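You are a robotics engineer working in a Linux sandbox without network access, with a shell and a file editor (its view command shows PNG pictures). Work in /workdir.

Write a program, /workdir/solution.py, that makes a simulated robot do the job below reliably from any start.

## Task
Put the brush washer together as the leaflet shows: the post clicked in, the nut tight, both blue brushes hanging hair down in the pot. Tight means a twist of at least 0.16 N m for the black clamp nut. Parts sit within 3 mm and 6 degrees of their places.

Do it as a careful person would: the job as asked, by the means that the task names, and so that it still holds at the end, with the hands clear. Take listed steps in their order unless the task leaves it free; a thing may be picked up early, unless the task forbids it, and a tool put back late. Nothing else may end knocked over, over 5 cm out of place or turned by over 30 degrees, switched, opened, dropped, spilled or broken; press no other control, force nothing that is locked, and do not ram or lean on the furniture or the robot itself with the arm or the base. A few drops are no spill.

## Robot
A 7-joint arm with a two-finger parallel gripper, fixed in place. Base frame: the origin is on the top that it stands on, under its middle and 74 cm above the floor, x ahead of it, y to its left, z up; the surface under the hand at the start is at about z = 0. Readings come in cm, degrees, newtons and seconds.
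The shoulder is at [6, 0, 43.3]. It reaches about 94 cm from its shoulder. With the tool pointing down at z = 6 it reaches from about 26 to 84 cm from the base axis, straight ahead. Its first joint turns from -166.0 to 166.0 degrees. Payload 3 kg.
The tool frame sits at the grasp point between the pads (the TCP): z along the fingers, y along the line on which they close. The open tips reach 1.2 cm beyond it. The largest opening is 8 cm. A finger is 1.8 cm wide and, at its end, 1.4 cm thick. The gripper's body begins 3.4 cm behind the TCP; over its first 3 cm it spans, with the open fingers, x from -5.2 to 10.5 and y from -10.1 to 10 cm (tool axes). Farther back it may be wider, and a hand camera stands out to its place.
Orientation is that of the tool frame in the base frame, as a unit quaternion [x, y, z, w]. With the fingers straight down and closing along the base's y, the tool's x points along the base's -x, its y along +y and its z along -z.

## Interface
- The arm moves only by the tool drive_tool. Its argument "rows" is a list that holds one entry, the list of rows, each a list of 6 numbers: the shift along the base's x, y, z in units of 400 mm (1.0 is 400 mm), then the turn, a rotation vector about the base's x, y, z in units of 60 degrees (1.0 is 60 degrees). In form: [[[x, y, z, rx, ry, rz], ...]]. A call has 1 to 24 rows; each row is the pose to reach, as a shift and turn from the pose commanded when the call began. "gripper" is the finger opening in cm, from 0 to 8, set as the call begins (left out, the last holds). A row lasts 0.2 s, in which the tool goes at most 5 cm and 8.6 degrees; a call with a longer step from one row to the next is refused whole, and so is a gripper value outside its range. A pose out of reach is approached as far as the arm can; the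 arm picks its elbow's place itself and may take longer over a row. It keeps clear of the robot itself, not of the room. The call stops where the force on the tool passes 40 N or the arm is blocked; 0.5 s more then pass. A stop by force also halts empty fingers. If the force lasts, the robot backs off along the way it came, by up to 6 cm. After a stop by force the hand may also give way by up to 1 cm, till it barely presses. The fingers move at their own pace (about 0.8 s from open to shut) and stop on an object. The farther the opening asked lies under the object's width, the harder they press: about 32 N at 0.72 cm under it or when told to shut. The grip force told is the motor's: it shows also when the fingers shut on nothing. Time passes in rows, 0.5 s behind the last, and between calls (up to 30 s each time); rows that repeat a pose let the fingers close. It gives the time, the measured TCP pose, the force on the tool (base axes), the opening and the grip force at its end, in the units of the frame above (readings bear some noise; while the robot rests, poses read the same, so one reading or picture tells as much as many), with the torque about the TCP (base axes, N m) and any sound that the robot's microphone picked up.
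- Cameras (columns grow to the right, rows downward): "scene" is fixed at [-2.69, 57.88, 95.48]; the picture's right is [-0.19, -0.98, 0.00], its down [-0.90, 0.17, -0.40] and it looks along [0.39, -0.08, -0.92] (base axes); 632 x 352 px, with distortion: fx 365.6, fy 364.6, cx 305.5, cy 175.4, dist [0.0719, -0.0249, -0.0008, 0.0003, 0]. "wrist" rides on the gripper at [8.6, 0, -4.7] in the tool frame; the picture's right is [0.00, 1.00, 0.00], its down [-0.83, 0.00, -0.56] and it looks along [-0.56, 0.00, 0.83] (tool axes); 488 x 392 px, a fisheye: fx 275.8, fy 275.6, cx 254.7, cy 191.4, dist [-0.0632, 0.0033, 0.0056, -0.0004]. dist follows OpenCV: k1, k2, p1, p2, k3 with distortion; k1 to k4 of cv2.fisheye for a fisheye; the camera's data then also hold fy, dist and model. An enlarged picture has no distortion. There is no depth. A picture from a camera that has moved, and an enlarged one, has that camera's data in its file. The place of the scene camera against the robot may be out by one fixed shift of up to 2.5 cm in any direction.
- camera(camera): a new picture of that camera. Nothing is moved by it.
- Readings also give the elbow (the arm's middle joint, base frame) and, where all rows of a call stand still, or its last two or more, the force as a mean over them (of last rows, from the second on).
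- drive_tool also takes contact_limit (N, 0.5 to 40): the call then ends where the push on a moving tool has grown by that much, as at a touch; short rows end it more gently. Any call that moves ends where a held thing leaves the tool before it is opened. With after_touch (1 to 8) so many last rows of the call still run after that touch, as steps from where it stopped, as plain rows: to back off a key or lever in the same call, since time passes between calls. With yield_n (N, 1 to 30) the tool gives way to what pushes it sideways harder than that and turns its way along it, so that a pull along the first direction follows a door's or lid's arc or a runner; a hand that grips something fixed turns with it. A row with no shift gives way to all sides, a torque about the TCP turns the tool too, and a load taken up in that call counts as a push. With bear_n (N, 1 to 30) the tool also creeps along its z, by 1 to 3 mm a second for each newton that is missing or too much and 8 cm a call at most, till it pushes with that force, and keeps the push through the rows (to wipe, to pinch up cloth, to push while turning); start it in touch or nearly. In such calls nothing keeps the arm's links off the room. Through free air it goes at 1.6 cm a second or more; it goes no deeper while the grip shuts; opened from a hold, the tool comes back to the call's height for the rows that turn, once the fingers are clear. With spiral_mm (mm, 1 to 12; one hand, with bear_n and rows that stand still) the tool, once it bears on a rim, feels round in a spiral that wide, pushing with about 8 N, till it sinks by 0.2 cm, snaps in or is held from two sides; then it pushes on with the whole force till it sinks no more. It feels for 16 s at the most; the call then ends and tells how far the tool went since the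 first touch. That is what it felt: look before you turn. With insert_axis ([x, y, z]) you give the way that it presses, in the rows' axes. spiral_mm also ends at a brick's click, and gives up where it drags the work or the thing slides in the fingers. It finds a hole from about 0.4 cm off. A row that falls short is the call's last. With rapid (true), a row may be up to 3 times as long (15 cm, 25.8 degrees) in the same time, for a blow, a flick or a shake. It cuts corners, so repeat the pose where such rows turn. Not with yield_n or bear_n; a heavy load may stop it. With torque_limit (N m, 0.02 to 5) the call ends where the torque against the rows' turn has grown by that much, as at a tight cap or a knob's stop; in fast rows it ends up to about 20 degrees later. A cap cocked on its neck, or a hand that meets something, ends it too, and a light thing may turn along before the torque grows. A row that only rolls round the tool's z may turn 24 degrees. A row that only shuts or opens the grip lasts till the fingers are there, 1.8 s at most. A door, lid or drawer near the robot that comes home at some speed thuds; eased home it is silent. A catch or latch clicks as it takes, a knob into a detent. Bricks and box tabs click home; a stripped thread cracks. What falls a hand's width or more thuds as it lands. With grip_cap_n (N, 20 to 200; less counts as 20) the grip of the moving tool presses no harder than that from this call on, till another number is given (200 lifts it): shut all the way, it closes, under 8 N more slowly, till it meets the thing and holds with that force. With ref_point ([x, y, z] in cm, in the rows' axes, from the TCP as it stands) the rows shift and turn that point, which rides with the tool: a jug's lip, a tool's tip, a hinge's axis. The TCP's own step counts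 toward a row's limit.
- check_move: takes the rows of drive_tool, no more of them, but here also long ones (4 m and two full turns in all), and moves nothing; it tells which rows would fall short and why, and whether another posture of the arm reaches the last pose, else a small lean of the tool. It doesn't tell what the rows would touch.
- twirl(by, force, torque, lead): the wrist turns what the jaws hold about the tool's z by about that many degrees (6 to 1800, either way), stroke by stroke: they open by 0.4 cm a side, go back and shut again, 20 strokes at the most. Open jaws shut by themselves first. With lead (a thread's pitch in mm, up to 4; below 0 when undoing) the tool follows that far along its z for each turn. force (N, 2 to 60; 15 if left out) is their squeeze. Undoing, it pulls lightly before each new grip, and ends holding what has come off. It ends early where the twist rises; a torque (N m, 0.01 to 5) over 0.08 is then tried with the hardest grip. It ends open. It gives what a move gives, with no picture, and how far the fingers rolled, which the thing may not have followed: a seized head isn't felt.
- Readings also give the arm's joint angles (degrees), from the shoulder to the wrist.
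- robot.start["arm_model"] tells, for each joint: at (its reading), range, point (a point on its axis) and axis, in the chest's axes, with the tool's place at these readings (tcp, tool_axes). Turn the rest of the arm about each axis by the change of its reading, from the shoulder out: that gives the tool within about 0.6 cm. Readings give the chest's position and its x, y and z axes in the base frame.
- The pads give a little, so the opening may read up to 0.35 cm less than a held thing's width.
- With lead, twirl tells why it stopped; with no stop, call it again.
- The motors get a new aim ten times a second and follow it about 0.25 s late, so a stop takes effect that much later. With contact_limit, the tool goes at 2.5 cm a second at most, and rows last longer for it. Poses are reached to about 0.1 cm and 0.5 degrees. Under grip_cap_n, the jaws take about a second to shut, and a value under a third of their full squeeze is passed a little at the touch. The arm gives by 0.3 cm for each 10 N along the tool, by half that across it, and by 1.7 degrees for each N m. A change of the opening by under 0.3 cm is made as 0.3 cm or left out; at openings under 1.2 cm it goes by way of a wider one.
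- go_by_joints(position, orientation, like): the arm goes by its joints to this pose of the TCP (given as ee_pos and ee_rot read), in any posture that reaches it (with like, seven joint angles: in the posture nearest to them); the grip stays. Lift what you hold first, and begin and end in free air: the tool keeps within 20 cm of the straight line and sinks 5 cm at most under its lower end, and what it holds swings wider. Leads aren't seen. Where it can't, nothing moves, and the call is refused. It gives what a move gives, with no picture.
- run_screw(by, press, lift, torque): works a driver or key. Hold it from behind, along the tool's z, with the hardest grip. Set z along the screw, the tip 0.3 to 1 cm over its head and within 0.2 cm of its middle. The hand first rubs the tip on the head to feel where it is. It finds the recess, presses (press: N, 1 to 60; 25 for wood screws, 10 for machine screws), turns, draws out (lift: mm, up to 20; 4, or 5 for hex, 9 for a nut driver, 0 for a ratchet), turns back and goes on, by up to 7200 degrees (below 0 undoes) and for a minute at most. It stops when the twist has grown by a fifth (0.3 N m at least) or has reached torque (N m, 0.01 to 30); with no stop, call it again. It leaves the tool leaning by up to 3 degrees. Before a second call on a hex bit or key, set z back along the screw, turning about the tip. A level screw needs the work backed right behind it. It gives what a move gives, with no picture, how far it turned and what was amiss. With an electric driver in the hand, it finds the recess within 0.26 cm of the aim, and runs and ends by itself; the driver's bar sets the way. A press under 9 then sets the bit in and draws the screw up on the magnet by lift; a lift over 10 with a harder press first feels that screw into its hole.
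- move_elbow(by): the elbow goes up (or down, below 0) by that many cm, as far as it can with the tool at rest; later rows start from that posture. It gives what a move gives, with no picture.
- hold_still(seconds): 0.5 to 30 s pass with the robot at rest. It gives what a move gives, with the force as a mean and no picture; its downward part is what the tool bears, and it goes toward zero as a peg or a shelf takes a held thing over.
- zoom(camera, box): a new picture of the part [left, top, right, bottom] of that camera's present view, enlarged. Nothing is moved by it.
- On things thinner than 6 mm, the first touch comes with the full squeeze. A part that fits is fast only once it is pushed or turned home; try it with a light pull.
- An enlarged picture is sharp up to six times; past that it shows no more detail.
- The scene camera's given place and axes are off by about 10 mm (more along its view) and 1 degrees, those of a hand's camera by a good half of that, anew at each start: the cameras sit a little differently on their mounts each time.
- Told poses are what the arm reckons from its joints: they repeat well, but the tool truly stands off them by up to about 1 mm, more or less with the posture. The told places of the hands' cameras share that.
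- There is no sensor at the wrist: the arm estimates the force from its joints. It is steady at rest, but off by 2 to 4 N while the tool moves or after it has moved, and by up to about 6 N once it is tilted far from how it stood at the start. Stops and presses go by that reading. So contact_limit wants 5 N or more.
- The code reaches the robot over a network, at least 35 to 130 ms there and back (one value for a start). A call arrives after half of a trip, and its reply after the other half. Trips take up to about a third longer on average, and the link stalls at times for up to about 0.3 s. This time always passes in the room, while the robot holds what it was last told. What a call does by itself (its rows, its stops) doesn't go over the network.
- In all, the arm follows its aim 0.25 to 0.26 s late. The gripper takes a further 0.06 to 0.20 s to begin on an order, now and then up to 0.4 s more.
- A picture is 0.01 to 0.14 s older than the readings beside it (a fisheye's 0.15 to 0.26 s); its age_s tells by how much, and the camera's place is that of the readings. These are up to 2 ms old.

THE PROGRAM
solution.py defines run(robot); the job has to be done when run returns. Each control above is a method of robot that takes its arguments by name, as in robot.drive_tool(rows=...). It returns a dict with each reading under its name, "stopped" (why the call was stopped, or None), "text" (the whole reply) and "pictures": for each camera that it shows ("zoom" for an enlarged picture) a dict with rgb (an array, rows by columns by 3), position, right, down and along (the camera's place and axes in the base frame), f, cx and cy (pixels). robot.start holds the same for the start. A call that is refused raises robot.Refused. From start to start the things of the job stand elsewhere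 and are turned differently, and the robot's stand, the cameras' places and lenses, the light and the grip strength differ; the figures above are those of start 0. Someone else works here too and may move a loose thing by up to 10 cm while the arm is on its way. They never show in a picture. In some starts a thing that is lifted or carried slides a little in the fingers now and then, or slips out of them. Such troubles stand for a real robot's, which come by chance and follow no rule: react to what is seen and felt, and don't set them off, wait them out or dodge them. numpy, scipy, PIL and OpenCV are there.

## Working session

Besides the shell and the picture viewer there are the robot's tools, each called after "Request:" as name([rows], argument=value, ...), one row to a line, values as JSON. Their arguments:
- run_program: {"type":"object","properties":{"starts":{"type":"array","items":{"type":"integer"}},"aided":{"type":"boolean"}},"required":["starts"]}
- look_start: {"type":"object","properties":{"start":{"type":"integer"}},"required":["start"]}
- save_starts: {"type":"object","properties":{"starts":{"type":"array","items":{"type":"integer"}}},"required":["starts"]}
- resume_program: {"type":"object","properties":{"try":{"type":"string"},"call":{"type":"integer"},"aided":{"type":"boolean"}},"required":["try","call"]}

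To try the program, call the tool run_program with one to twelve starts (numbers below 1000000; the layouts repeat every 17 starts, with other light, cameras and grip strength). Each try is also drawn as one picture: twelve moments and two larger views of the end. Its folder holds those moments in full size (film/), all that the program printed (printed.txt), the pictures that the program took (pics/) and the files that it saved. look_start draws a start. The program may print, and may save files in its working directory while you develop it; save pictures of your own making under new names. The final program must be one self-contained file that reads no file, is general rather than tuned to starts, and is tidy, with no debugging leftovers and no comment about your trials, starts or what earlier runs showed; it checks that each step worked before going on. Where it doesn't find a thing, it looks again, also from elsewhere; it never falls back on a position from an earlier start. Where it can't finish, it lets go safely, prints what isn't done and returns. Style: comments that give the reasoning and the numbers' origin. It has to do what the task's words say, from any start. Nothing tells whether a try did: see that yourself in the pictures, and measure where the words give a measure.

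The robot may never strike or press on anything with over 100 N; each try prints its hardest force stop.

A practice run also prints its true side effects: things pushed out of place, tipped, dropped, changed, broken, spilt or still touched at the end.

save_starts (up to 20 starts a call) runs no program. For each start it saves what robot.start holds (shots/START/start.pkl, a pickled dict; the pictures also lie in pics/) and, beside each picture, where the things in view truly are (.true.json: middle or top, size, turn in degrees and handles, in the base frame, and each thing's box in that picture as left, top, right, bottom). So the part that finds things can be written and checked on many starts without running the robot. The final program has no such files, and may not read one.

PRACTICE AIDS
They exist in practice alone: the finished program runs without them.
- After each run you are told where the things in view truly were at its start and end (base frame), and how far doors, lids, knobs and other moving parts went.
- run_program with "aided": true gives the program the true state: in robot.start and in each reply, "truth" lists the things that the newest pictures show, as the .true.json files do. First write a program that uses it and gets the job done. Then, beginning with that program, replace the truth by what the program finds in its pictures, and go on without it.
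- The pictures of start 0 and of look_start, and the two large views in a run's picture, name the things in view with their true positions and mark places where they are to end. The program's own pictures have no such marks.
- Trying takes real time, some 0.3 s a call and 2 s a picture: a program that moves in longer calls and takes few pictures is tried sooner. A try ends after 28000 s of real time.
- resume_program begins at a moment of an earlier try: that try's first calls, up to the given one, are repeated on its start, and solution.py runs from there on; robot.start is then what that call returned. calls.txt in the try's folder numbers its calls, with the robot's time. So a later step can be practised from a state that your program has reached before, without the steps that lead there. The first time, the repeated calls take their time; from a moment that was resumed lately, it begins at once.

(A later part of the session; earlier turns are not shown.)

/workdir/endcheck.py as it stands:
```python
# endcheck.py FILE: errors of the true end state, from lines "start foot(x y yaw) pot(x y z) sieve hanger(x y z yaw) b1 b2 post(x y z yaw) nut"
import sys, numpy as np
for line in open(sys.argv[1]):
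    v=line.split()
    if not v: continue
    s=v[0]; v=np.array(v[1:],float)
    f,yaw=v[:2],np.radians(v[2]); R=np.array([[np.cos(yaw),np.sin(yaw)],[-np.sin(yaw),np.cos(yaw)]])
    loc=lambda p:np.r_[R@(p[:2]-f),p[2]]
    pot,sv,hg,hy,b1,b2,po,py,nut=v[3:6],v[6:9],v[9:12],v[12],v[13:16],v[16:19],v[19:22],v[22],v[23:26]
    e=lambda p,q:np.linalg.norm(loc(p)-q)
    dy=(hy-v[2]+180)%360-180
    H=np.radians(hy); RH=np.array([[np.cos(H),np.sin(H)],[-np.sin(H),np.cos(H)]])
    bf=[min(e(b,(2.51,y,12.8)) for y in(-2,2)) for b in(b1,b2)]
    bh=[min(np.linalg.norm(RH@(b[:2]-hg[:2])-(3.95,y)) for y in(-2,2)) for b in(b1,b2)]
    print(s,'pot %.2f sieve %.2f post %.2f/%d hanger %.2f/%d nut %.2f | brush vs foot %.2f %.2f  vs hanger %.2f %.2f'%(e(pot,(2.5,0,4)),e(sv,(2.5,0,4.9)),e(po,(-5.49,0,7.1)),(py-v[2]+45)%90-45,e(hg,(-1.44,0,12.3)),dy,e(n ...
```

Request:
run_program(starts=[700,701,702,703,704,705,706,707,708,709,710,711])

```text
start 700: the program ran to its end; ended at 740 s after 484 calls; force stops 0; side effects: none; picture: runs/050_start700/film.png
truly, at the start (base frame, cm): brush washer foot middle [49.6, 30.4, 0.9], turned -78.0 degrees; steel rinsing pot middle [37.9, 20.6, 3.0], turned -143.0 degrees; rinsing sieve middle [64.7, 9.4, 3.5], turned 25.0 degrees; red brush hanger middle [77.7, 44.1, 0.5], turned -125.0 degrees; blue wash brush middle [44.8, 7.5, 1.6], turned -78.0 degrees; blue wash brush middle [45.8, 2.8, 1.6], turned -78.0 degrees; square washer post middle [59.7, 40.6, 7.3], turned -147.0 degrees; black clamp nut middle [67.6, 20.5, 0.7], turned -107.0 degrees; double brush rest middle [44.7, 5.0, 0.8], turned -168.0 degrees
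truly, at the end (base frame, cm): brush washer foot middle [49.6, 30.4, 0.9], turned -78.0 degrees; steel rinsing pot middle [50.2, 28.1, 4.0], turned -161.0 degrees; rinsing sieve middle [50.1, 28.0, 4.9], turned 38.0 degrees; red brush hanger middle [49.2, 31.9, 12.3], turned -79.0 degrees; blue wash brush middle [52.1, 28.5, 12.8], turned 102.0 degrees; blue wash brush middle [48.1, 27.6, 12.8], turned 101.0 degrees; square washer post middle [48.4, 35.8, 7.1], turned -168.0 degrees; black clamp nut middle [48.4, 35.8, 13.5], turned -115.0 degrees
The brush washer is put together.

start 701: the program ran to its end; ended at 837 s after 618 calls; force stops 0; side effects: none; picture: runs/050_start701/film.png
truly, at the start (base frame, cm): brush washer foot middle [9.0, 50.5, 0.9], turned 22.0 degrees; steel rinsing pot middle [18.3, 24.9, 3.0], turned 1.0 degrees; rinsing sieve middle [27.7, 44.2, 3.5], turned -176.0 degrees; red brush hanger middle [30.6, 77.5, 0.5], turned -88.0 degrees; blue wash brush middle [42.6, 43.2, 1.6], turned -31.0 degrees; blue wash brush middle [46.7, 40.7, 1.6], turned -31.0 degrees; square washer post middle [23.5, 56.7, 7.3], turned -92.0 degrees; black clamp nut middle [31.4, 66.2, 0.7], turned 164.0 degrees; small peg block middle [23.5, 56.7, 1.0], turned -92.0 degrees
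truly, at the end (base frame, cm): brush washer foot middle [9.0, 50.5, 0.9], turned 22.0 degrees; steel rinsing pot middle [11.3, 51.6, 4.0], turned 56.0 degrees; rinsing sieve middle [11.3, 51.4, 4.9], turned 176.0 degrees; red brush hanger middle [7.7, 49.9, 12.3], turned 22.0 degrees; blue wash brush middle [12.1, 49.6, 12.8], turned -159.0 degrees; blue wash brush middle [10.6, 53.1, 12.8], turned -159.0 degrees; square washer post middle [3.9, 48.4, 7.1], turned -68.0 degrees; black clamp nut middle [3.9, 48.4, 13.5], turned 175.0 degrees
Setback: the nut did not go into its place.
The brush washer is put together.

start 702: the program ran to its end; ended at 748 s after 492 calls; force stops 0; side effects: none; picture: runs/050_start702/film.png
truly, at the start (base frame, cm): brush washer foot middle [48.1, 22.4, 0.9], turned -139.0 degrees; steel rinsing pot middle [30.7, 17.1, 3.0], turned 61.0 degrees; rinsing sieve middle [49.5, -10.6, 3.5], turned 56.0 degrees; red brush hanger middle [64.0, 35.6, 0.5], turned -145.0 degrees; blue wash brush middle [35.7, 3.2, 1.6], turned -27.0 degrees; blue wash brush middle [39.9, 1.0, 1.6], turned -27.0 degrees; square washer post middle [39.6, 35.2, 7.3], turned -142.0 degrees; black clamp nut middle [61.5, 15.9, 0.7], turned 106.0 degrees; small peg block middle [39.6, 35.2, 1.0], turned -142.0 degrees; double brush rest middle [37.5, 1.6, 0.8], turned -118.0 degrees
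truly, at the end (base frame, cm): brush washer foot middle [48.1, 22.4, 0.9], turned -139.0 degrees; steel rinsing pot middle [46.2, 20.8, 4.0], turned 101.0 degrees; rinsing sieve middle [46.3, 20.7, 4.9], turned 98.0 degrees; red brush hanger middle [49.2, 23.4, 12.3], turned -139.0 degrees; blue wash brush middle [44.9, 22.4, 12.8], turned -50.0 degrees; blue wash brush middle [47.5, 19.3, 12.8], turned 131.0 degrees; square washer post middle [52.2, 26.1, 7.1], turned -138.0 degrees; black clamp nut middle [52.2, 26.1, 13.5], turned -59.0 degrees
The brush washer is put together.

start 703: the program ran to its end; ended at 875 s after 524 calls; force stops 0; side effects: none; picture: runs/050_start703/film.png
truly, at the start (base frame, cm): brush washer foot middle [20.9, 46.1, 0.9], turned 45.0 degrees; steel rinsing pot middle [37.3, 42.1, 3.0], turned -48.0 degrees; rinsing sieve middle [44.9, 53.9, 3.5], turned 90.0 degrees; red brush hanger middle [2.1, 33.9, 0.5], turned 3.0 degrees; blue wash brush middle [35.3, 69.8, 1.6], turned 97.0 degrees; blue wash brush middle [34.7, 74.5, 1.6], turned 97.0 degrees; square washer post middle [28.8, 28.2, 7.3], turned 83.0 degrees; black clamp nut middle [8.2, 50.4, 0.7], turned 105.0 degrees; small peg block middle [28.8, 28.2, 1.0], turned 83.0 degrees
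truly, at the end (base frame, cm): brush washer foot middle [20.9, 46.1, 0.9], turned 45.0 degrees; steel rinsing pot middle [22.7, 48.0, 4.0], turned -31.0 degrees; rinsing sieve middle [22.7, 47.9, 4.9], turned 106.0 degrees; red brush hanger middle [19.9, 45.1, 12.3], turned 45.0 degrees; blue wash brush middle [21.4, 49.3, 12.8], turned -154.0 degrees; blue wash brush middle [24.0, 46.4, 12.8], turned 119.0 degrees; square washer post middle [17.1, 42.2, 7.1], turned 135.0 degrees; black clamp nut middle [17.1, 42.2, 13.5], turned 61.0 degrees
The brush washer is put together.

start 704: the program ran to its end; ended at 782 s after 502 calls; force stops 0; side effects: none; picture: runs/050_start704/film.png
truly, at the start (base frame, cm): brush washer foot middle [71.3, 16.4, 0.9], turned -82.0 degrees; steel rinsing pot middle [55.6, 53.5, 3.0], turned 89.0 degrees; rinsing sieve middle [56.6, 18.7, 3.5], turned 159.0 degrees; red brush hanger middle [31.0, 20.4, 0.5], turned 13.0 degrees; blue wash brush middle [72.5, 35.4, 1.6], turned 97.0 degrees; blue wash brush middle [71.9, 40.1, 1.6], turned 97.0 degrees; square washer post middle [43.7, 27.2, 7.3], turned -14.0 degrees; black clamp nut middle [50.8, 35.2, 0.7], turned 153.0 degrees
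truly, at the end (base frame, cm): brush washer foot middle [71.3, 16.4, 0.9], turned -82.0 degrees; steel rinsing pot middle [71.7, 14.0, 4.0], turned 66.0 degrees; rinsing sieve middle [71.7, 13.8, 4.9], turned 167.0 degrees; red brush hanger middle [71.1, 17.9, 12.3], turned -83.0 degrees; blue wash brush middle [69.6, 13.7, 12.8], turned 97.0 degrees; blue wash brush middle [73.6, 14.1, 12.8], turned 77.0 degrees; square washer post middle [70.6, 21.9, 7.1], turned -82.0 degrees
The brush washer is put together.

start 705: the program ran to its end; ended at 775 s after 491 calls; force stops 0; side effects: none; picture: runs/050_start705/film.png
truly, at the start (base frame, cm): brush washer foot middle [29.3, 51.1, 0.9], turned -166.0 degrees; steel rinsing pot middle [6.4, 46.6, 3.0], turned -93.0 degrees; rinsing sieve middle [55.6, 35.0, 3.5], turned 65.0 degrees; red brush hanger middle [35.4, 73.3, 0.5], turned -106.0 degrees; blue wash brush middle [29.4, 30.0, 1.6], turned 21.0 degrees; blue wash brush middle [33.9, 31.7, 1.6], turned 21.0 degrees; square washer post middle [17.6, 66.8, 7.3], turned -83.0 degrees; black clamp nut middle [13.8, 56.4, 0.7], turned -100.0 degrees; double brush rest middle [31.9, 30.3, 0.8], turned -69.0 degrees; leaflet middle [52.6, 63.1, 13.3], turned -88.0 degrees; small peg block middle [17.6, 66.8, 1.0], turned -83.0 degrees
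truly, at the end (base frame, cm): brush washer foot middle [29.3, 51.1, 0.9], turned -166.0 degrees; steel rinsing pot middle [26.9, 50.6, 4.0], turned -109.0 degrees; rinsing sieve middle [26.9, 50.5, 4.9], turned 108.0 degrees; red brush hanger middle [30.7, 51.5, 12.3], turned -166.0 degrees; blue wash brush middle [27.4, 48.7, 12.8], turned 104.0 degrees; blue wash brush middle [26.4, 52.5, 12.8], turned 15.0 degrees; square washer post middle [34.6, 52.5, 7.1], turned -76.0 degrees; black clamp nut middle [34.6, 52.5, 13.5], turned -125.0 degrees
The brush washer is put together.

start 706: the program ran to its end; ended at 724 s after 476 calls; force stops 0; side effects: none; picture: runs/050_start706/film.png
truly, at the start (base frame, cm): brush washer foot middle [49.2, 23.9, 0.9], turned -7.0 degrees; steel rinsing pot middle [64.1, 4.7, 3.0], turned -165.0 degrees; rinsing sieve middle [81.9, 7.0, 3.5], turned -5.0 degrees; red brush hanger middle [18.8, 24.4, 0.5], turned -32.0 degrees; blue wash brush middle [66.5, 36.1, 1.6], turned 69.0 degrees; blue wash brush middle [68.2, 40.5, 1.6], turned 69.0 degrees; square washer post middle [32.9, 19.4, 7.3], turned -21.0 degrees; black clamp nut middle [34.5, 11.1, 0.7], turned -174.0 degrees; small peg block middle [32.9, 19.4, 1.0], turned -21.0 degrees; leaflet middle [22.4, 46.8, 13.3], turned -1.0 degrees; double brush rest middle [67.9, 38.1, 0.8], turned -21.0 degrees
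truly, at the end (base frame, cm): brush washer foot middle [49.2, 23.9, 0.9], turned -7.0 degrees; steel rinsing pot middle [51.6, 23.6, 4.0], turned -141.0 degrees; rinsing sieve middle [51.7, 23.7, 4.9], turned 19.0 degrees; red brush hanger middle [47.8, 24.1, 12.3], turned -7.0 degrees; blue wash brush middle [51.9, 25.6, 12.8], turned 143.0 degrees; blue wash brush middle [51.5, 21.7, 12.8], turned 83.0 degrees; square washer post middle [43.8, 24.6, 7.1], turned -7.0 degrees; black clamp nut middle [43.8, 24.6, 13.5], turned -129.0 degrees
The brush washer is put together.

start 707: the program ran to its end; ended at 779 s after 495 calls; force stops 0; side effects: none; picture: runs/050_start707/film.png
truly, at the start (base frame, cm): brush washer foot middle [20.4, 47.3, 0.9], turned 162.0 degrees; steel rinsing pot middle [7.1, 31.8, 3.0], turned -73.0 degrees; rinsing sieve middle [41.7, 32.3, 3.5], turned -136.0 degrees; red brush hanger middle [5.3, 76.0, 0.5], turned -63.0 degrees; blue wash brush middle [24.4, 27.8, 1.6], turned -24.0 degrees; blue wash brush middle [28.8, 25.9, 1.6], turned -24.0 degrees; square washer post middle [3.0, 62.4, 7.3], turned -117.0 degrees; black clamp nut middle [16.3, 61.1, 0.7], turned -178.0 degrees; double brush rest middle [26.3, 26.3, 0.8], turned -114.0 degrees; small peg block middle [3.0, 62.4, 1.0], turned -117.0 degrees
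truly, at the end (base frame, cm): brush washer foot middle [20.4, 47.3, 0.9], turned 162.0 degrees; steel rinsing pot middle [18.0, 48.1, 4.0], turned -92.0 degrees; rinsing sieve middle [18.0, 48.0, 4.9], turned -93.0 degrees; red brush hanger middle [21.8, 46.9, 12.3], turned 161.0 degrees; blue wash brush middle [18.8, 50.1, 12.8], turned -19.0 degrees; blue wash brush middle [17.5, 46.3, 12.8], turned -11.0 degrees; square washer post middle [25.6, 45.6, 7.1], turned -108.0 degrees; black clamp nut middle [25.6, 45.6, 13.5], turned 137.0 degrees
The brush washer is put together.

start 708: the program ran to its end; ended at 872 s after 539 calls; force stops 0; side effects: none; picture: runs/050_start708/film.png
truly, at the start (base frame, cm): brush washer foot middle [52.1, 17.9, 0.9], turned 82.0 degrees; steel rinsing pot middle [29.7, 9.4, 3.0], turned 115.0 degrees; rinsing sieve middle [45.3, 2.1, 3.5], turned -107.0 degrees; red brush hanger middle [77.1, 28.0, 0.5], turned -151.0 degrees; blue wash brush middle [48.9, -9.2, 1.6], turned -21.0 degrees; blue wash brush middle [53.4, -10.9, 1.6], turned -21.0 degrees; square washer post middle [59.0, 34.1, 7.3], turned -162.0 degrees; black clamp nut middle [72.8, 39.0, 0.7], turned 46.0 degrees; small peg block middle [59.0, 34.1, 1.0], turned -162.0 degrees
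truly, at the end (base frame, cm): brush washer foot middle [52.1, 17.8, 0.9], turned 82.0 degrees; steel rinsing pot middle [52.6, 20.3, 4.0], turned -133.0 degrees; rinsing sieve middle [52.4, 20.3, 4.9], turned -84.0 degrees; red brush hanger middle [52.0, 16.4, 12.3], turned 81.0 degrees; blue wash brush middle [54.5, 19.9, 12.8], turned -104.0 degrees; blue wash brush middle [50.7, 20.5, 12.8], turned -99.0 degrees; square washer post middle [51.4, 12.4, 7.1], turned 172.0 degrees; black clamp nut middle [51.4, 12.4, 13.5], turned 29.0 degrees
Setback: the sieve slipped out of the fingers.
The brush washer is put together.

start 709: the program ran to its end; ended at 795 s after 499 calls; force stops 0; side effects: none; picture: runs/050_start709/film.png
truly, at the start (base frame, cm): brush washer foot middle [52.6, 17.7, 0.9], turned -96.0 degrees; steel rinsing pot middle [54.5, 35.8, 3.0], turned -170.0 degrees; rinsing sieve middle [79.7, 0.4, 3.5], turned -68.0 degrees; red brush hanger middle [28.7, -0.5, 0.5], turned -8.0 degrees; blue wash brush middle [81.6, 15.8, 1.6], turned 74.0 degrees; blue wash brush middle [83.0, 20.5, 1.6], turned 74.0 degrees; square washer post middle [42.0, 1.1, 7.3], turned -13.0 degrees; black clamp nut middle [31.6, 11.5, 0.7], turned 126.0 degrees; small peg block middle [42.0, 1.1, 1.0], turned -13.0 degrees
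truly, at the end (base frame, cm): brush washer foot middle [52.6, 17.7, 0.9], turned -96.0 degrees; steel rinsing pot middle [52.4, 15.2, 4.0], turned 153.0 degrees; rinsing sieve middle [52.3, 15.3, 4.9], turned -44.0 degrees; red brush hanger middle [52.7, 19.2, 12.3], turned -96.0 degrees; blue wash brush middle [54.3, 15.0, 12.8], turned 120.0 degrees; blue wash brush middle [50.4, 15.5, 12.8], turned 62.0 degrees; square washer post middle [53.1, 23.2, 7.1], turned -5.0 degrees; black clamp nut middle [53.1, 23.2, 13.5], turned 20.0 degrees
The brush washer is put together.

start 710: the program ran to its end; ended at 1016 s after 641 calls; force stops 0; side effects: none; picture: runs/050_start710/film.png
truly, at the start (base frame, cm): brush washer foot middle [13.8, 49.8, 0.9], turned 94.0 degrees; steel rinsing pot middle [15.9, 31.7, 3.0], turned -89.0 degrees; rinsing sieve middle [-0.5, 39.9, 3.5], turned 155.0 degrees; red brush hanger middle [1.5, 74.7, 0.5], turned -85.0 degrees; blue wash brush middle [34.6, 36.2, 1.6], turned 36.0 degrees; blue wash brush middle [38.5, 39.1, 1.6], turned 36.0 degrees; square washer post middle [6.4, 64.3, 7.3], turned -84.0 degrees; black clamp nut middle [25.4, 67.2, 0.7], turned -55.0 degrees; double brush rest middle [36.9, 37.2, 0.8], turned -54.0 degrees
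truly, at the end (base frame, cm): brush washer foot middle [13.7, 49.8, 0.9], turned 94.0 degrees; steel rinsing pot middle [13.5, 52.3, 4.0], turned -77.0 degrees; rinsing sieve middle [13.6, 52.3, 4.9], turned 160.0 degrees; red brush hanger middle [13.8, 48.3, 12.3], turned 93.0 degrees; blue wash brush middle [15.7, 52.3, 12.8], turned 168.0 degrees; blue wash brush middle [11.7, 52.1, 12.8], turned -10.0 degrees; square washer post middle [14.1, 44.3, 7.1], turned -86.0 degrees; black clamp nut middle [14.1, 44.3, 13.5], turned -69.0 degrees
Setback: the pot slipped out of the fingers.
Setback: the sieve was not found.
The brush washer is put together.

start 711: the program ran to its end; ended at 761 s after 491 calls; force stops 0; side effects: none; picture: runs/050_start711/film.png
truly, at the start (base frame, cm): brush washer foot middle [46.8, -25.2, 0.9], turned -159.0 degrees; steel rinsing pot middle [28.2, -10.7, 3.0], turned -41.0 degrees; rinsing sieve middle [24.8, -24.6, 3.5], turned 159.0 degrees; red brush hanger middle [74.6, -21.8, 0.5], turned -155.0 degrees; blue wash brush middle [20.4, -34.6, 1.6], turned -75.0 degrees; blue wash brush middle [21.7, -39.2, 1.6], turned -75.0 degrees; square washer post middle [50.0, -9.2, 7.3], turned 161.0 degrees; black clamp nut middle [61.1, -35.7, 0.7], turned -71.0 degrees; small peg block middle [50.0, -9.2, 1.0], turned 161.0 degrees; double brush rest middle [20.5, -37.0, 0.8], turned -165.0 degrees; leaflet middle [68.2, -52.2, 13.3], turned -170.0 degrees
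truly, at the end (base frame, cm): brush washer foot middle [46.8, -25.2, 0.9], turned -159.0 degrees; steel rinsing pot middle [44.5, -26.1, 4.0], turned 10.0 degrees; rinsing sieve middle [44.6, -26.1, 4.9], turned -180.0 degrees; red brush hanger middle [48.2, -24.7, 12.3], turned -160.0 degrees; blue wash brush middle [43.9, -24.2, 12.8], turned -58.0 degrees; blue wash brush middle [45.3, -27.9, 12.8], turned 10.0 degrees; square washer post middle [52.0, -23.3, 7.1], turned 111.0 degrees; black clamp nut middle [52.0, -23.3, 13.5], turned -65.0 degrees
The brush washer is put together.
```

```bash
cd /workdir && cat > tmp/e050.txt <<'E'
700 49.6 30.4 -78  50.2 28.1 4.0  50.1 28.0 4.9  49.2 31.9 12.3 -79  52.1 28.5 12.8  48.1 27.6 12.8  48.4 35.8 7.1 -168  48.4 35.8 13.5
701 9.0 50.5 22  11.3 51.6 4.0  11.3 51.4 4.9  7.7 49.9 12.3 22  12.1 49.6 12.8  10.6 53.1 12.8  3.9 48.4 7.1 -68  3.9 48.4 13.5
702 48.1 22.4 -139  46.2 20.8 4.0  46.3 20.7 4.9  49.2 23.4 12.3 -139  44.9 22.4 12.8  47.5 19.3 12.8  52.2 26.1 7.1 -138  52.2 26.1 13.5
703 20.9 46.1 45  22.7 48.0 4.0  22.7 47.9 4.9  19.9 45.1 12.3 45  21.4 49.3 12.8  24.0 46.4 12.8  17.1 42.2 7.1 135  17.1 42.2 13.5
704 71.3 16.4 -82  71.7 14.0 4.0  71.7 13.8 4.9  71.1 17.9 12.3 -83  69.6 13.7 12.8  73.6 14.1 12.8  70.6 21.9 7.1 -82  nan nan nan
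705 29.3 51.1 -166  26.9 50.6 4.0  26.9 50.5 4.9  30.7 51.5 12.3 -166  27.4 48.7 12.8  26.4 52.5 12.8  34.6 52.5 7.1 -76  34.6 52.5 13.5
706 49.2 23.9 -7  51.6 23.6 4.0  51.7 23.7 4.9  47.8 24.1 12.3 -7  51.9 25.6 12.8  51.5 21.7 12.8  43.8 24.6 7.1 -7  43.8 24.6 13.5
707 20.4 47.3 162  18.0 48.1 4.0  18.0 48.0 4.9  21.8 46.9 12.3 161  18.8 50.1 12.8  17.5 46.3 12.8  25.6 45.6 7.1 -108  25.6 45.6 13.5
708 52.1 17.8 82  52.6 20.3 4.0  52.4 20.3 4.9  52.0 16.4 12.3 81  54.5 19.9 12.8  50.7 20.5 12.8  51.4 12.4 7.1 172  51.4 12.4 13.5
709 52.6 17.7 -96  52.4 15.2 4.0  52.3 15.3 4.9  52.7 19.2 12.3 -96  54.3 15.0 12.8  50.4 15.5 12.8  53.1 23.2 7.1 -5  53.1 23.2 13.5
710 13.7 49.8 94  13.5 52.3 4.0  13.6 52.3 4.9  13.8 48.3 12.3 93  15.7 52.3 12.8  11.7 52.1 12.8  14.1 44.3 7.1 -86  14.1 44.3 13.5
711 46.8 -25.2 -159  44.5 -26.1 4.0  44.6 -26.1 4.9  48.2 -24.7 12.3 -160  43.9 -24.2 12.8  45.3 -27.9 12.8  52.0 -23.3 7.1 111  52.0 -23.3 13.5
E
python endcheck.py tmp/e050.txt; ls runs/050_start704 ; ls runs/050_start704/pics | tail -8
```

```text
700 pot 0.17 sieve 0.05 post 0.07/0 hanger 0.14/-1 nut 0.07 | brush vs foot 0.14 0.10  vs hanger 0.21 0.12
701 pot 0.16 sieve 0.04 post 0.04/0 hanger 0.07/0 nut 0.04 | brush vs foot 0.03 0.20  vs hanger 0.08 0.13
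702 pot 0.04 sieve 0.11 post 0.11/1 hanger 0.06/0 nut 0.11 | brush vs foot 0.14 0.06  vs hanger 0.08 0.03
703 pot 0.14 sieve 0.05 post 0.08/0 hanger 0.03/0 nut 0.08 | brush vs foot 0.14 0.11  vs hanger 0.12 0.13
704 pot 0.09 sieve 0.13 post 0.09/0 hanger 0.07/-1 nut nan | brush vs foot 0.09 0.10  vs hanger 0.04 0.13
705 pot 0.11 sieve 0.03 post 0.08/0 hanger 0.05/0 nut 0.08 | brush vs foot 0.16 0.07  vs hanger 0.11 0.02
706 pot 0.08 sieve 0.11 post 0.06/0 hanger 0.04/0 nut 0.06 | brush vs foot 0.04 0.11  vs hanger 0.06 0.07
707 pot 0.04 sieve 0.08 post 0.02/0 hanger 0.05/-1 nut 0.02 | brush vs foot 0.21 0.16  vs hanger 0.09 0.09
708 pot 0.15 sieve 0.05 post 0.07/0 hanger 0.10/-1 nut 0.07 | brush vs foot 0.13 0.24  vs hanger 0.13 0.13
709 pot 0.06 sieve 0.09 post 0.08/1 hanger 0.08/0 nut 0.08 | brush vs foot 0.03 0.10  vs hanger 0.07 0.10
710 pot 0.03 sieve 0.07 post 0.03/0 hanger 0.06/-1 nut 0.03 | brush vs foot 0.23 0.18  vs hanger 0.12 0.11
711 pot 0.03 sieve 0.13 post 0.10/0 hanger 0.06/-1 nut 0.10 | brush vs foot 0.16 0.14  vs hanger 0.10 0.13
calls.txt
film
film.png
pics
printed.txt
solution.py
535_wrist.json
535_wrist.png
536_zoom.json
536_zoom.png
541_wrist.json
541_wrist.png
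542_zoom.json
542_zoom.png
```

View /workdir/runs/050_start704/film.png

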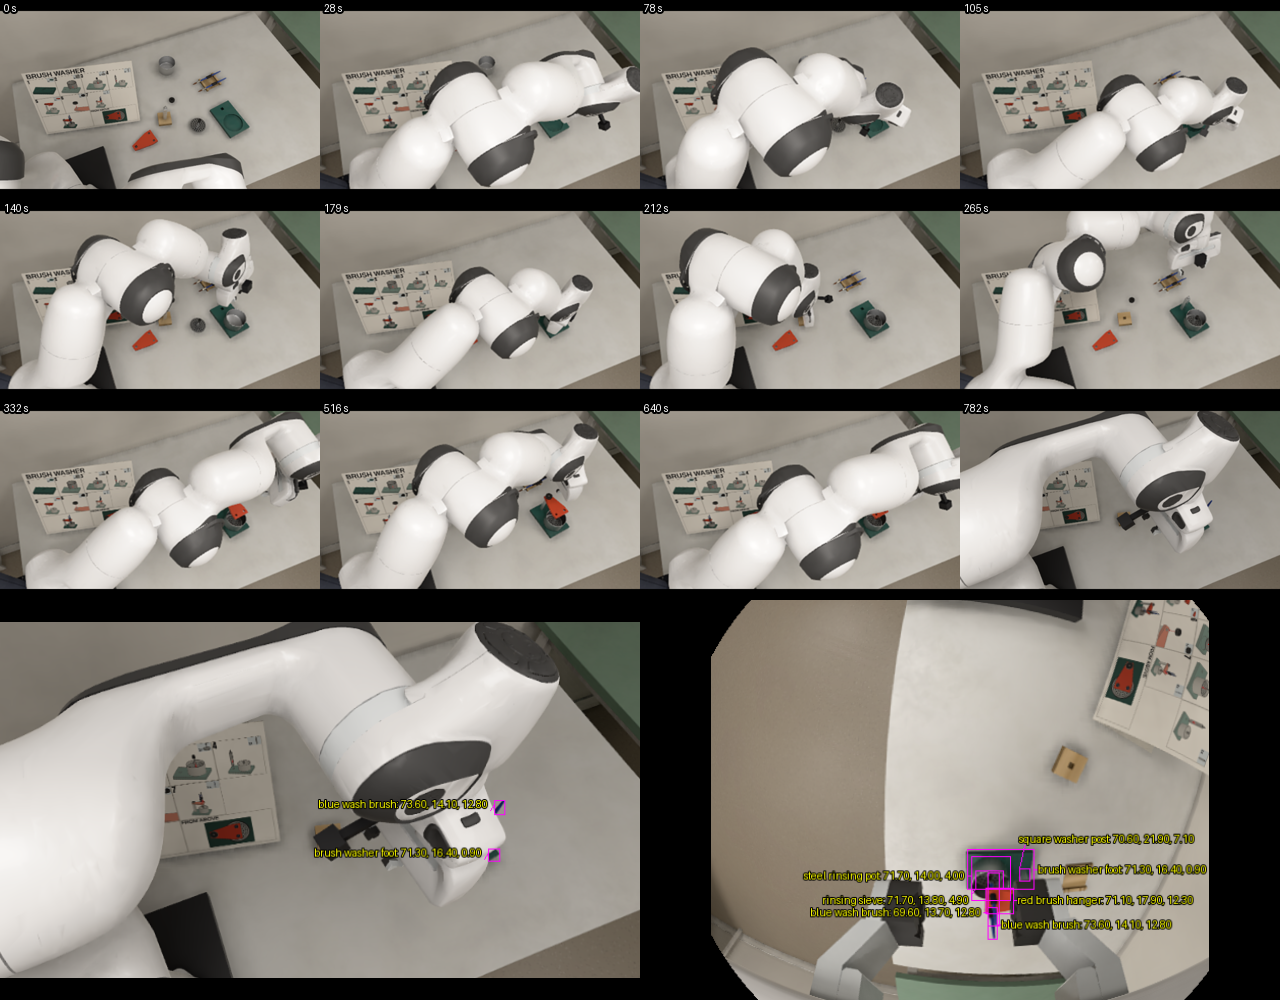

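```bash
cd /workdir; md5sum solution.py; wc -l solution.py; ls runs/050_start704/pics | tail -20; tail -30 runs/050_start704/printed.txt
```

```text
d278602e22acfc758af7853e76ea9d8f  solution.py
1888 solution.py
520_wrist.json
520_wrist.png
521_zoom.json
521_zoom.png
525_wrist.json
525_wrist.png
526_zoom.json
526_zoom.png
529_wrist.json
529_wrist.png
530_zoom.json
530_zoom.png
535_wrist.json
535_wrist.png
536_zoom.json
536_zoom.png
541_wrist.json
541_wrist.png
542_zoom.json
542_zoom.png
The brush washer is put together.
```

View /workdir/runs/050_start704/pics/535_wrist.png

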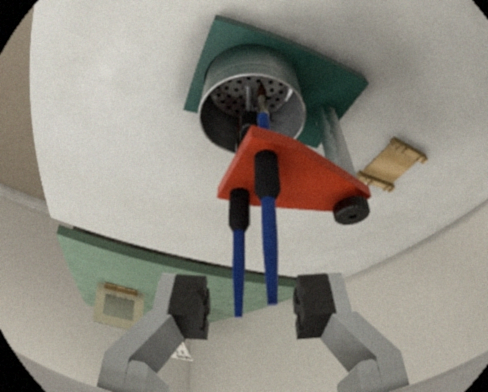

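View /workdir/runs/050_start704/pics/541_wrist.png

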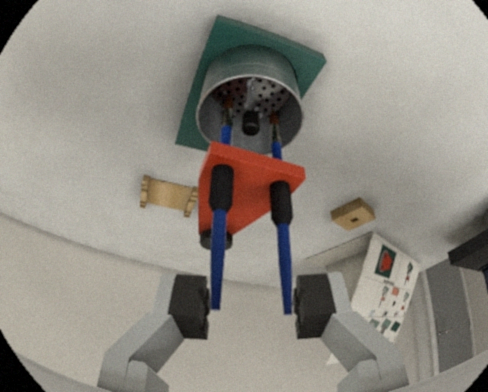

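Request:
run_program(starts=[712,713,714,715,716], aided=false)

```text
start 712: the program ran to its end; ended at 853 s after 542 calls; force stops 0; side effects: none; picture: runs/051_start712/film.png
truly, at the start (base frame, cm): brush washer foot middle [48.8, 16.3, 0.9], turned 100.0 degrees; steel rinsing pot middle [51.5, -2.2, 3.0], turned 23.0 degrees; rinsing sieve middle [78.3, 6.2, 3.5], turned -18.0 degrees; red brush hanger middle [19.8, 8.4, 0.5], turned -1.0 degrees; blue wash brush middle [73.9, 22.9, 1.6], turned 90.0 degrees; blue wash brush middle [73.9, 27.7, 1.6], turned 90.0 degrees; square washer post middle [35.9, 12.6, 7.3], turned 17.0 degrees; black clamp nut middle [61.3, 26.3, 0.7], turned -79.0 degrees; small peg block middle [35.9, 12.6, 1.0], turned 17.0 degrees
truly, at the end (base frame, cm): brush washer foot middle [48.7, 16.3, 0.9], turned 100.0 degrees; steel rinsing pot middle [48.3, 18.8, 4.0], turned 63.0 degrees; rinsing sieve middle [48.3, 18.7, 4.9], turned -8.0 degrees; red brush hanger middle [49.0, 14.9, 12.3], turned 100.0 degrees; blue wash brush middle [50.3, 19.1, 12.8], turned -119.0 degrees; blue wash brush middle [46.5, 18.5, 12.8], turned -14.0 degrees; square washer post middle [49.7, 10.9, 7.1], turned 10.0 degrees; black clamp nut middle [49.7, 10.9, 13.5], turned -106.0 degrees
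Setback: the post has moved.
The brush washer is put together.

start 713: the program ran to its end; ended at 956 s after 632 calls; force stops 0; side effects: none; picture: runs/051_start713/film.png
truly, at the start (base frame, cm): brush washer foot middle [55.5, 22.2, 0.9], turned 97.0 degrees; steel rinsing pot middle [54.1, 41.5, 3.0], turned 26.0 degrees; rinsing sieve middle [87.6, 23.1, 3.5], turned 155.0 degrees; red brush hanger middle [30.4, 37.8, 0.5], turned -37.0 degrees; blue wash brush middle [70.9, 35.1, 1.6], turned 90.0 degrees; blue wash brush middle [70.9, 39.9, 1.6], turned 90.0 degrees; square washer post middle [39.3, 19.9, 7.3], turned -35.0 degrees; black clamp nut middle [30.1, 13.9, 0.7], turned -50.0 degrees; leaflet middle [22.7, 57.2, 13.3], turned 1.0 degrees; small peg block middle [39.3, 19.9, 1.0], turned -35.0 degrees
truly, at the end (base frame, cm): brush washer foot middle [55.5, 22.2, 0.9], turned 96.0 degrees; steel rinsing pot middle [55.2, 24.6, 4.0], turned 4.0 degrees; rinsing sieve middle [55.2, 24.6, 4.9], turned -124.0 degrees; red brush hanger middle [55.7, 20.7, 12.3], turned 95.0 degrees; blue wash brush middle [53.4, 24.5, 12.8], turned 4.0 degrees; blue wash brush middle [57.3, 24.9, 12.8], turned -83.0 degrees; square washer post middle [56.1, 16.7, 7.1], turned 6.0 degrees; black clamp nut middle [56.1, 16.7, 13.5], turned 176.0 degrees
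Setback: the sieve slipped out of the fingers.
Setback: the hanger is not between the fingers.
The brush washer is put together.

start 714: the program ran to its end; ended at 934 s after 547 calls; force stops 0; side effects: none; picture: runs/051_start714/film.png
truly, at the start (base frame, cm): brush washer foot middle [25.0, 48.1, 0.9], turned 15.0 degrees; steel rinsing pot middle [23.1, 23.0, 3.0], turned -81.0 degrees; rinsing sieve middle [52.4, 37.2, 3.5], turned -28.0 degrees; red brush hanger middle [29.5, 77.6, 0.5], turned -120.0 degrees; blue wash brush middle [39.3, 23.1, 1.6], turned 7.0 degrees; blue wash brush middle [44.0, 23.7, 1.6], turned 7.0 degrees; square washer post middle [25.1, 62.0, 7.3], turned -62.0 degrees; black clamp nut middle [39.4, 71.6, 0.7], turned -122.0 degrees; small peg block middle [25.1, 62.0, 1.0], turned -62.0 degrees
truly, at the end (base frame, cm): brush washer foot middle [25.0, 48.1, 0.9], turned 15.0 degrees; steel rinsing pot middle [27.4, 48.8, 4.0], turned -4.0 degrees; rinsing sieve middle [27.3, 48.8, 4.9], turned -43.0 degrees; red brush hanger middle [23.6, 47.7, 12.3], turned 14.0 degrees; blue wash brush middle [26.9, 50.6, 12.8], turned 165.0 degrees; blue wash brush middle [27.8, 46.8, 12.8], turned 104.0 degrees; square washer post middle [19.7, 46.7, 7.1], turned -75.0 degrees; black clamp nut middle [19.7, 46.7, 13.5], turned 120.0 degrees
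Setback: the sieve is not between the fingers.
The brush washer is put together.

start 715: the program ran to its end; ended at 1909 s after 1123 calls; force stops 1, the hardest at 100 N; side effects: none; picture: runs/051_start715/film.png
truly, at the start (base frame, cm): brush washer foot middle [19.8, 51.2, 0.9], turned -47.0 degrees; steel rinsing pot middle [21.5, 33.5, 3.0], turned -10.0 degrees; rinsing sieve middle [26.9, 22.1, 3.5], turned -123.0 degrees; red brush hanger middle [14.8, 79.9, 0.5], turned -98.0 degrees; blue wash brush middle [36.8, 27.8, 1.6], turned 0.0 degrees; blue wash brush middle [41.6, 27.9, 1.6], turned 0.0 degrees; square washer post middle [23.2, 68.0, 7.3], turned -117.0 degrees; black clamp nut middle [31.9, 69.7, 0.7], turned 61.0 degrees; small peg block middle [23.2, 68.0, 1.0], turned -117.0 degrees; double brush rest middle [39.2, 27.2, 0.8], turned -90.0 degrees
truly, at the end (base frame, cm): brush washer foot middle [19.6, 51.2, 0.9], turned -45.0 degrees; steel rinsing pot middle [21.5, 49.3, 4.0], turned 12.0 degrees; rinsing sieve middle [21.7, 49.5, 4.9], turned -75.0 degrees; red brush hanger middle [18.9, 53.9, 13.2], turned -47.0 degrees; blue wash brush middle [23.1, 52.5, 13.8], turned 114.0 degrees; blue wash brush middle [20.1, 48.4, 9.8], turned 63.0 degrees; square washer post middle [16.0, 56.1, 7.8], turned -136.0 degrees; black clamp nut middle [16.2, 57.0, 14.0], turned 115.0 degrees
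Setback: the brush 2 slipped out of the fingers.
Setback: the brush 2 has moved.
Setback: the brush 2 can't be gripped where it is.
Setback: the brush 2 was not found.
Setback: the brush 2 was not found.
Setback: the brush 2 was not found.
Setback: the brush 2 can't be gripped where it is.
Setback: the brush 2 was not found.
Setback: the brush 2 was not found.
Setback: the brush 2 was not found.
Not done: the brush 2 is not mounted.

start 716: the program ran to its end; ended at 747 s after 490 calls; force stops 0; side effects: none; picture: runs/051_start716/film.png
truly, at the start (base frame, cm): brush washer foot middle [19.4, 47.7, 0.9], turned 38.0 degrees; steel rinsing pot middle [38.8, 45.3, 3.0], turned 27.0 degrees; rinsing sieve middle [44.6, 73.1, 3.5], turned 58.0 degrees; red brush hanger middle [-11.5, 36.5, 0.5], turned 20.0 degrees; blue wash brush middle [18.7, 65.6, 1.6], turned 115.0 degrees; blue wash brush middle [16.7, 70.0, 1.6], turned 115.0 degrees; square washer post middle [10.3, 36.0, 7.3], turned 16.0 degrees; black clamp nut middle [12.2, 54.1, 0.7], turned -77.0 degrees
truly, at the end (base frame, cm): brush washer foot middle [19.4, 47.7, 0.9], turned 38.0 degrees; steel rinsing pot middle [21.4, 49.2, 4.0], turned 35.0 degrees; rinsing sieve middle [21.3, 49.1, 4.9], turned 65.0 degrees; red brush hanger middle [18.2, 46.7, 12.3], turned 37.0 degrees; blue wash brush middle [20.1, 50.7, 12.8], turned -159.0 degrees; blue wash brush middle [22.6, 47.6, 12.8], turned 127.0 degrees; square washer post middle [15.0, 44.3, 7.1], turned 38.0 degrees; black clamp nut middle [15.0, 44.3, 13.5], turned -119.0 degrees
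The brush washer is put together.
```

```bash
cd /workdir; ls runs/051_start715; cat runs/051_start715/printed.txt; wc -l runs/051_start715/calls.txt; grep -n -i -E "stop|force|thud|click" runs/051_start715/calls.txt | head -60
```

```text
calls.txt
film
film.png
pics
printed.txt
solution.py
Setback: the brush 2 slipped out of the fingers.
Setback: the brush 2 has moved.
Setback: the brush 2 can't be gripped where it is.
Setback: the brush 2 was not found.
Setback: the brush 2 was not found.
Setback: the brush 2 was not found.
Setback: the brush 2 can't be gripped where it is.
Setback: the brush 2 was not found.
Setback: the brush 2 was not found.
Setback: the brush 2 was not found.
Not done: the brush 2 is not mounted.
1123 runs/051_start715/calls.txt
```

View /workdir/runs/051_start715/film.png

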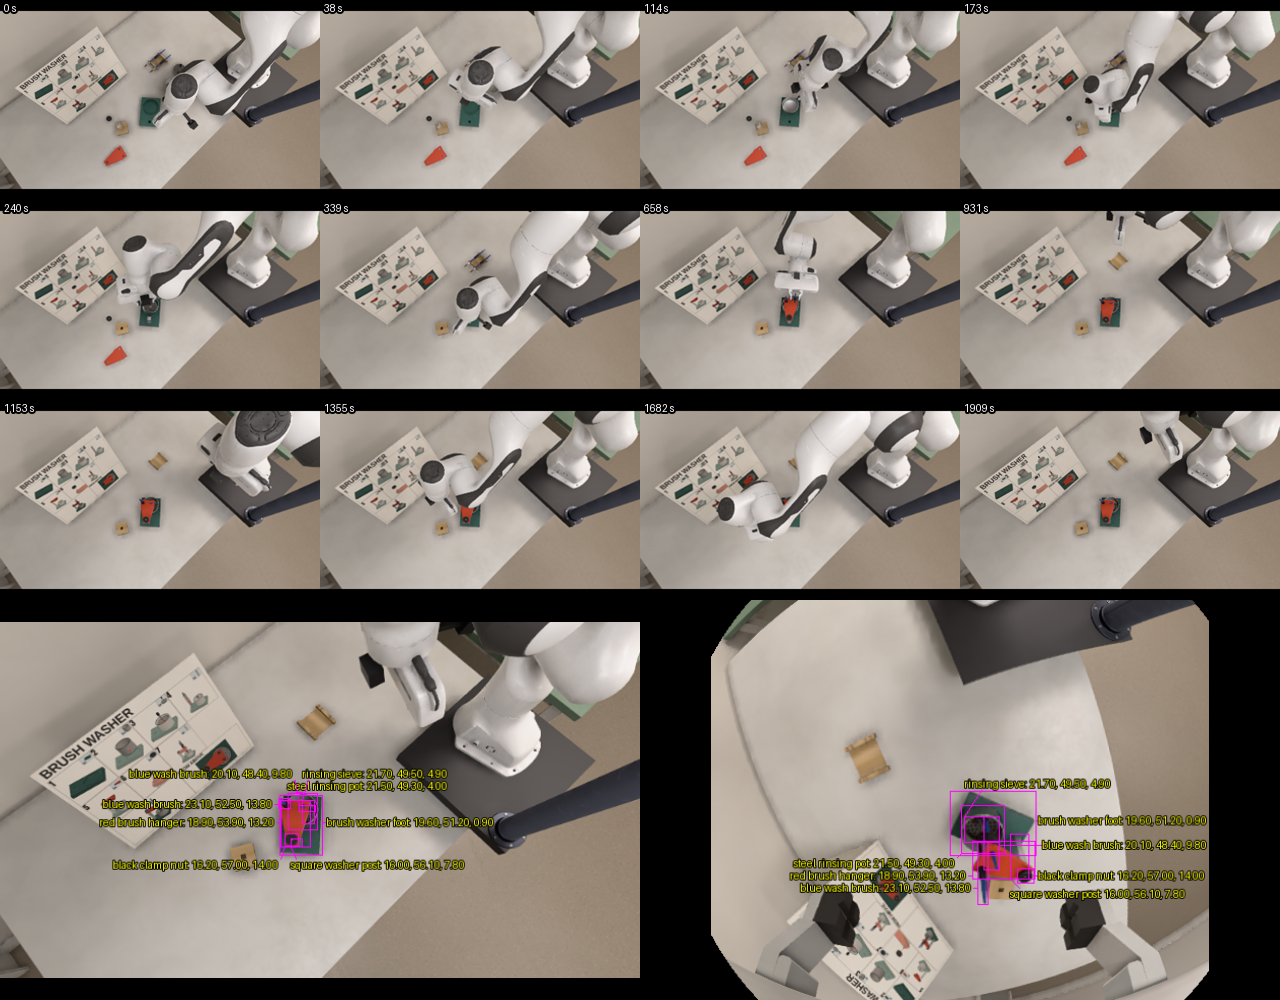

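```bash
cd /workdir; sed -n 1,3p runs/051_start715/calls.txt | cut -c1-250; awk 'NR>=425 && NR<=640' runs/051_start715/calls.txt | cut -c1-170
```

```text
1 1.9 s drive_tool
2 4.7 s go_by_joints
3 5.8 s hold_still
425 674.1 s go_by_joints
426 675.3 s drive_tool
427 676.3 s hold_still
428 676.4 s camera
429 677.8 s go_by_joints
430 678.8 s hold_still
431 678.9 s camera
432 680.9 s go_by_joints
433 682.0 s hold_still
434 682.0 s camera
435 683.7 s go_by_joints
436 684.8 s hold_still
437 684.9 s camera
438 686.5 s go_by_joints
439 687.5 s hold_still
440 687.6 s camera
441 692.6 s go_by_joints
442 694.2 s go_by_joints
443 695.2 s hold_still
444 695.3 s camera
445 696.9 s go_by_joints
446 698.0 s hold_still
447 698.1 s camera
448 702.8 s go_by_joints
449 703.8 s hold_still
450 703.9 s camera
451 705.8 s go_by_joints
452 707.6 s go_by_joints
453 708.6 s hold_still
454 708.7 s camera
455 717.0 s go_by_joints
456 718.6 s go_by_joints
457 719.7 s hold_still
458 719.7 s camera
459 719.8 s zoom
460 722.5 s go_by_joints
461 724.9 s go_by_joints
462 726.0 s hold_still
463 726.0 s camera
464 726.1 s zoom
465 728.5 s go_by_joints
466 729.5 s hold_still
467 729.6 s camera
468 729.7 s zoom
469 743.2 s go_by_joints
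470 744.2 s hold_still
471 744.3 s camera
472 744.4 s zoom
473 745.8 s go_by_joints
474 747.6 s go_by_joints
475 748.6 s hold_still
476 748.7 s camera
477 748.8 s zoom
478 751.5 s go_by_joints
479 753.8 s go_by_joints
480 756.0 s go_by_joints
481 757.0 s go_by_joints
482 758.0 s hold_still
483 758.1 s camera
484 758.2 s zoom
485 769.5 s drive_tool
486 771.5 s go_by_joints
487 773.6 s go_by_joints
488 775.7 s go_by_joints
489 777.8 s go_by_joints
490 780.2 s go_by_joints
491 781.3 s hold_still
492 781.4 s camera
493 781.4 s zoom
494 782.9 s drive_tool
495 784.5 s go_by_joints
496 786.8 s go_by_joints
497 789.1 s go_by_joints
498 790.3 s drive_tool
499 791.3 s hold_still
500 791.4 s camera
501 792.8 s go_by_joints
502 793.9 s hold_still
503 794.0 s camera
504 795.5 s go_by_joints
505 796.6 s hold_still
506 796.6 s camera
507 798.1 s go_by_joints
508 799.2 s hold_still
509 799.2 s camera
510 800.9 s go_by_joints
511 801.9 s hold_still
512 802.0 s camera
513 808.1 s go_by_joints
514 809.2 s hold_still
515 809.2 s camera
516 810.9 s go_by_joints
517 811.9 s hold_still
518 812.0 s camera
519 817.8 s go_by_joints
520 818.8 s hold_still
521 818.9 s camera
522 820.8 s go_by_joints
523 822.6 s go_by_joints
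524 823.6 s hold_still
525 823.7 s camera
526 836.4 s go_by_joints
527 838.2 s go_by_joints
528 839.2 s hold_still
529 839.3 s camera
530 839.4 s zoom
531 841.6 s go_by_joints
532 843.6 s go_by_joints
533 844.6 s hold_still
534 844.7 s camera
535 844.8 s zoom
536 847.2 s go_by_joints
537 848.2 s hold_still
538 848.3 s camera
539 848.4 s zoom
540 859.6 s go_by_joints
541 860.9 s go_by_joints
542 862.0 s hold_still
543 862.0 s camera
544 862.1 s zoom
545 863.3 s go_by_joints
546 865.2 s go_by_joints
547 866.3 s hold_still
548 866.4 s camera
549 866.4 s zoom
550 868.0 s go_by_joints
551 869.5 s go_by_joints
552 870.6 s hold_still
553 870.6 s camera
554 870.7 s zoom
555 878.5 s drive_tool
556 880.2 s go_by_joints
557 881.7 s go_by_joints
558 883.2 s go_by_joints
559 884.2 s hold_still
560 884.3 s camera
561 885.6 s go_by_joints
562 886.7 s hold_still
563 886.8 s camera
564 888.5 s go_by_joints
565 889.6 s hold_still
566 889.6 s camera
567 891.2 s go_by_joints
568 892.3 s hold_still
569 892.4 s camera
570 894.0 s go_by_joints
571 895.1 s hold_still
572 895.1 s camera
573 902.0 s go_by_joints
574 903.0 s hold_still
575 903.1 s camera
576 904.8 s go_by_joints
577 905.8 s hold_still
578 905.9 s camera
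579 912.2 s go_by_joints
580 913.3 s hold_still
581 913.4 s camera
582 915.3 s go_by_joints
583 917.1 s go_by_joints
584 918.1 s hold_still
585 918.2 s camera
586 930.7 s go_by_joints
587 932.4 s go_by_joints
588 933.4 s hold_still
589 933.5 s camera
590 933.5 s zoom
591 936.3 s go_by_joints
592 938.7 s go_by_joints
593 939.7 s hold_still
594 939.8 s camera
595 939.9 s zoom
596 942.3 s go_by_joints
597 943.3 s hold_still
598 943.4 s camera
599 943.5 s zoom
600 958.5 s go_by_joints
601 959.5 s hold_still
602 959.6 s camera
603 959.7 s zoom
604 962.2 s go_by_joints
605 963.2 s hold_still
606 963.3 s camera
607 963.4 s zoom
608 966.1 s go_by_joints
609 968.7 s go_by_joints
610 969.7 s hold_still
611 969.8 s camera
612 969.9 s zoom
613 984.5 s go_by_joints
614 986.0 s go_by_joints
615 987.1 s hold_still
616 987.2 s camera
617 987.2 s zoom
618 990.0 s go_by_joints
619 992.4 s go_by_joints
620 993.5 s hold_still
621 993.5 s camera
622 993.6 s zoom
623 996.0 s go_by_joints
624 997.0 s hold_still
625 997.1 s camera
626 997.2 s zoom
627 1003.0 s drive_tool
628 1005.4 s go_by_joints
629 1008.0 s go_by_joints
630 1009.1 s hold_still
631 1009.2 s camera
632 1010.5 s go_by_joints
633 1011.6 s hold_still
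634 1011.7 s camera
635 1013.0 s go_by_joints
636 1014.1 s hold_still
637 1014.2 s camera
638 1015.4 s go_by_joints
639 1016.5 s hold_still
640 1016.5 s camera
```

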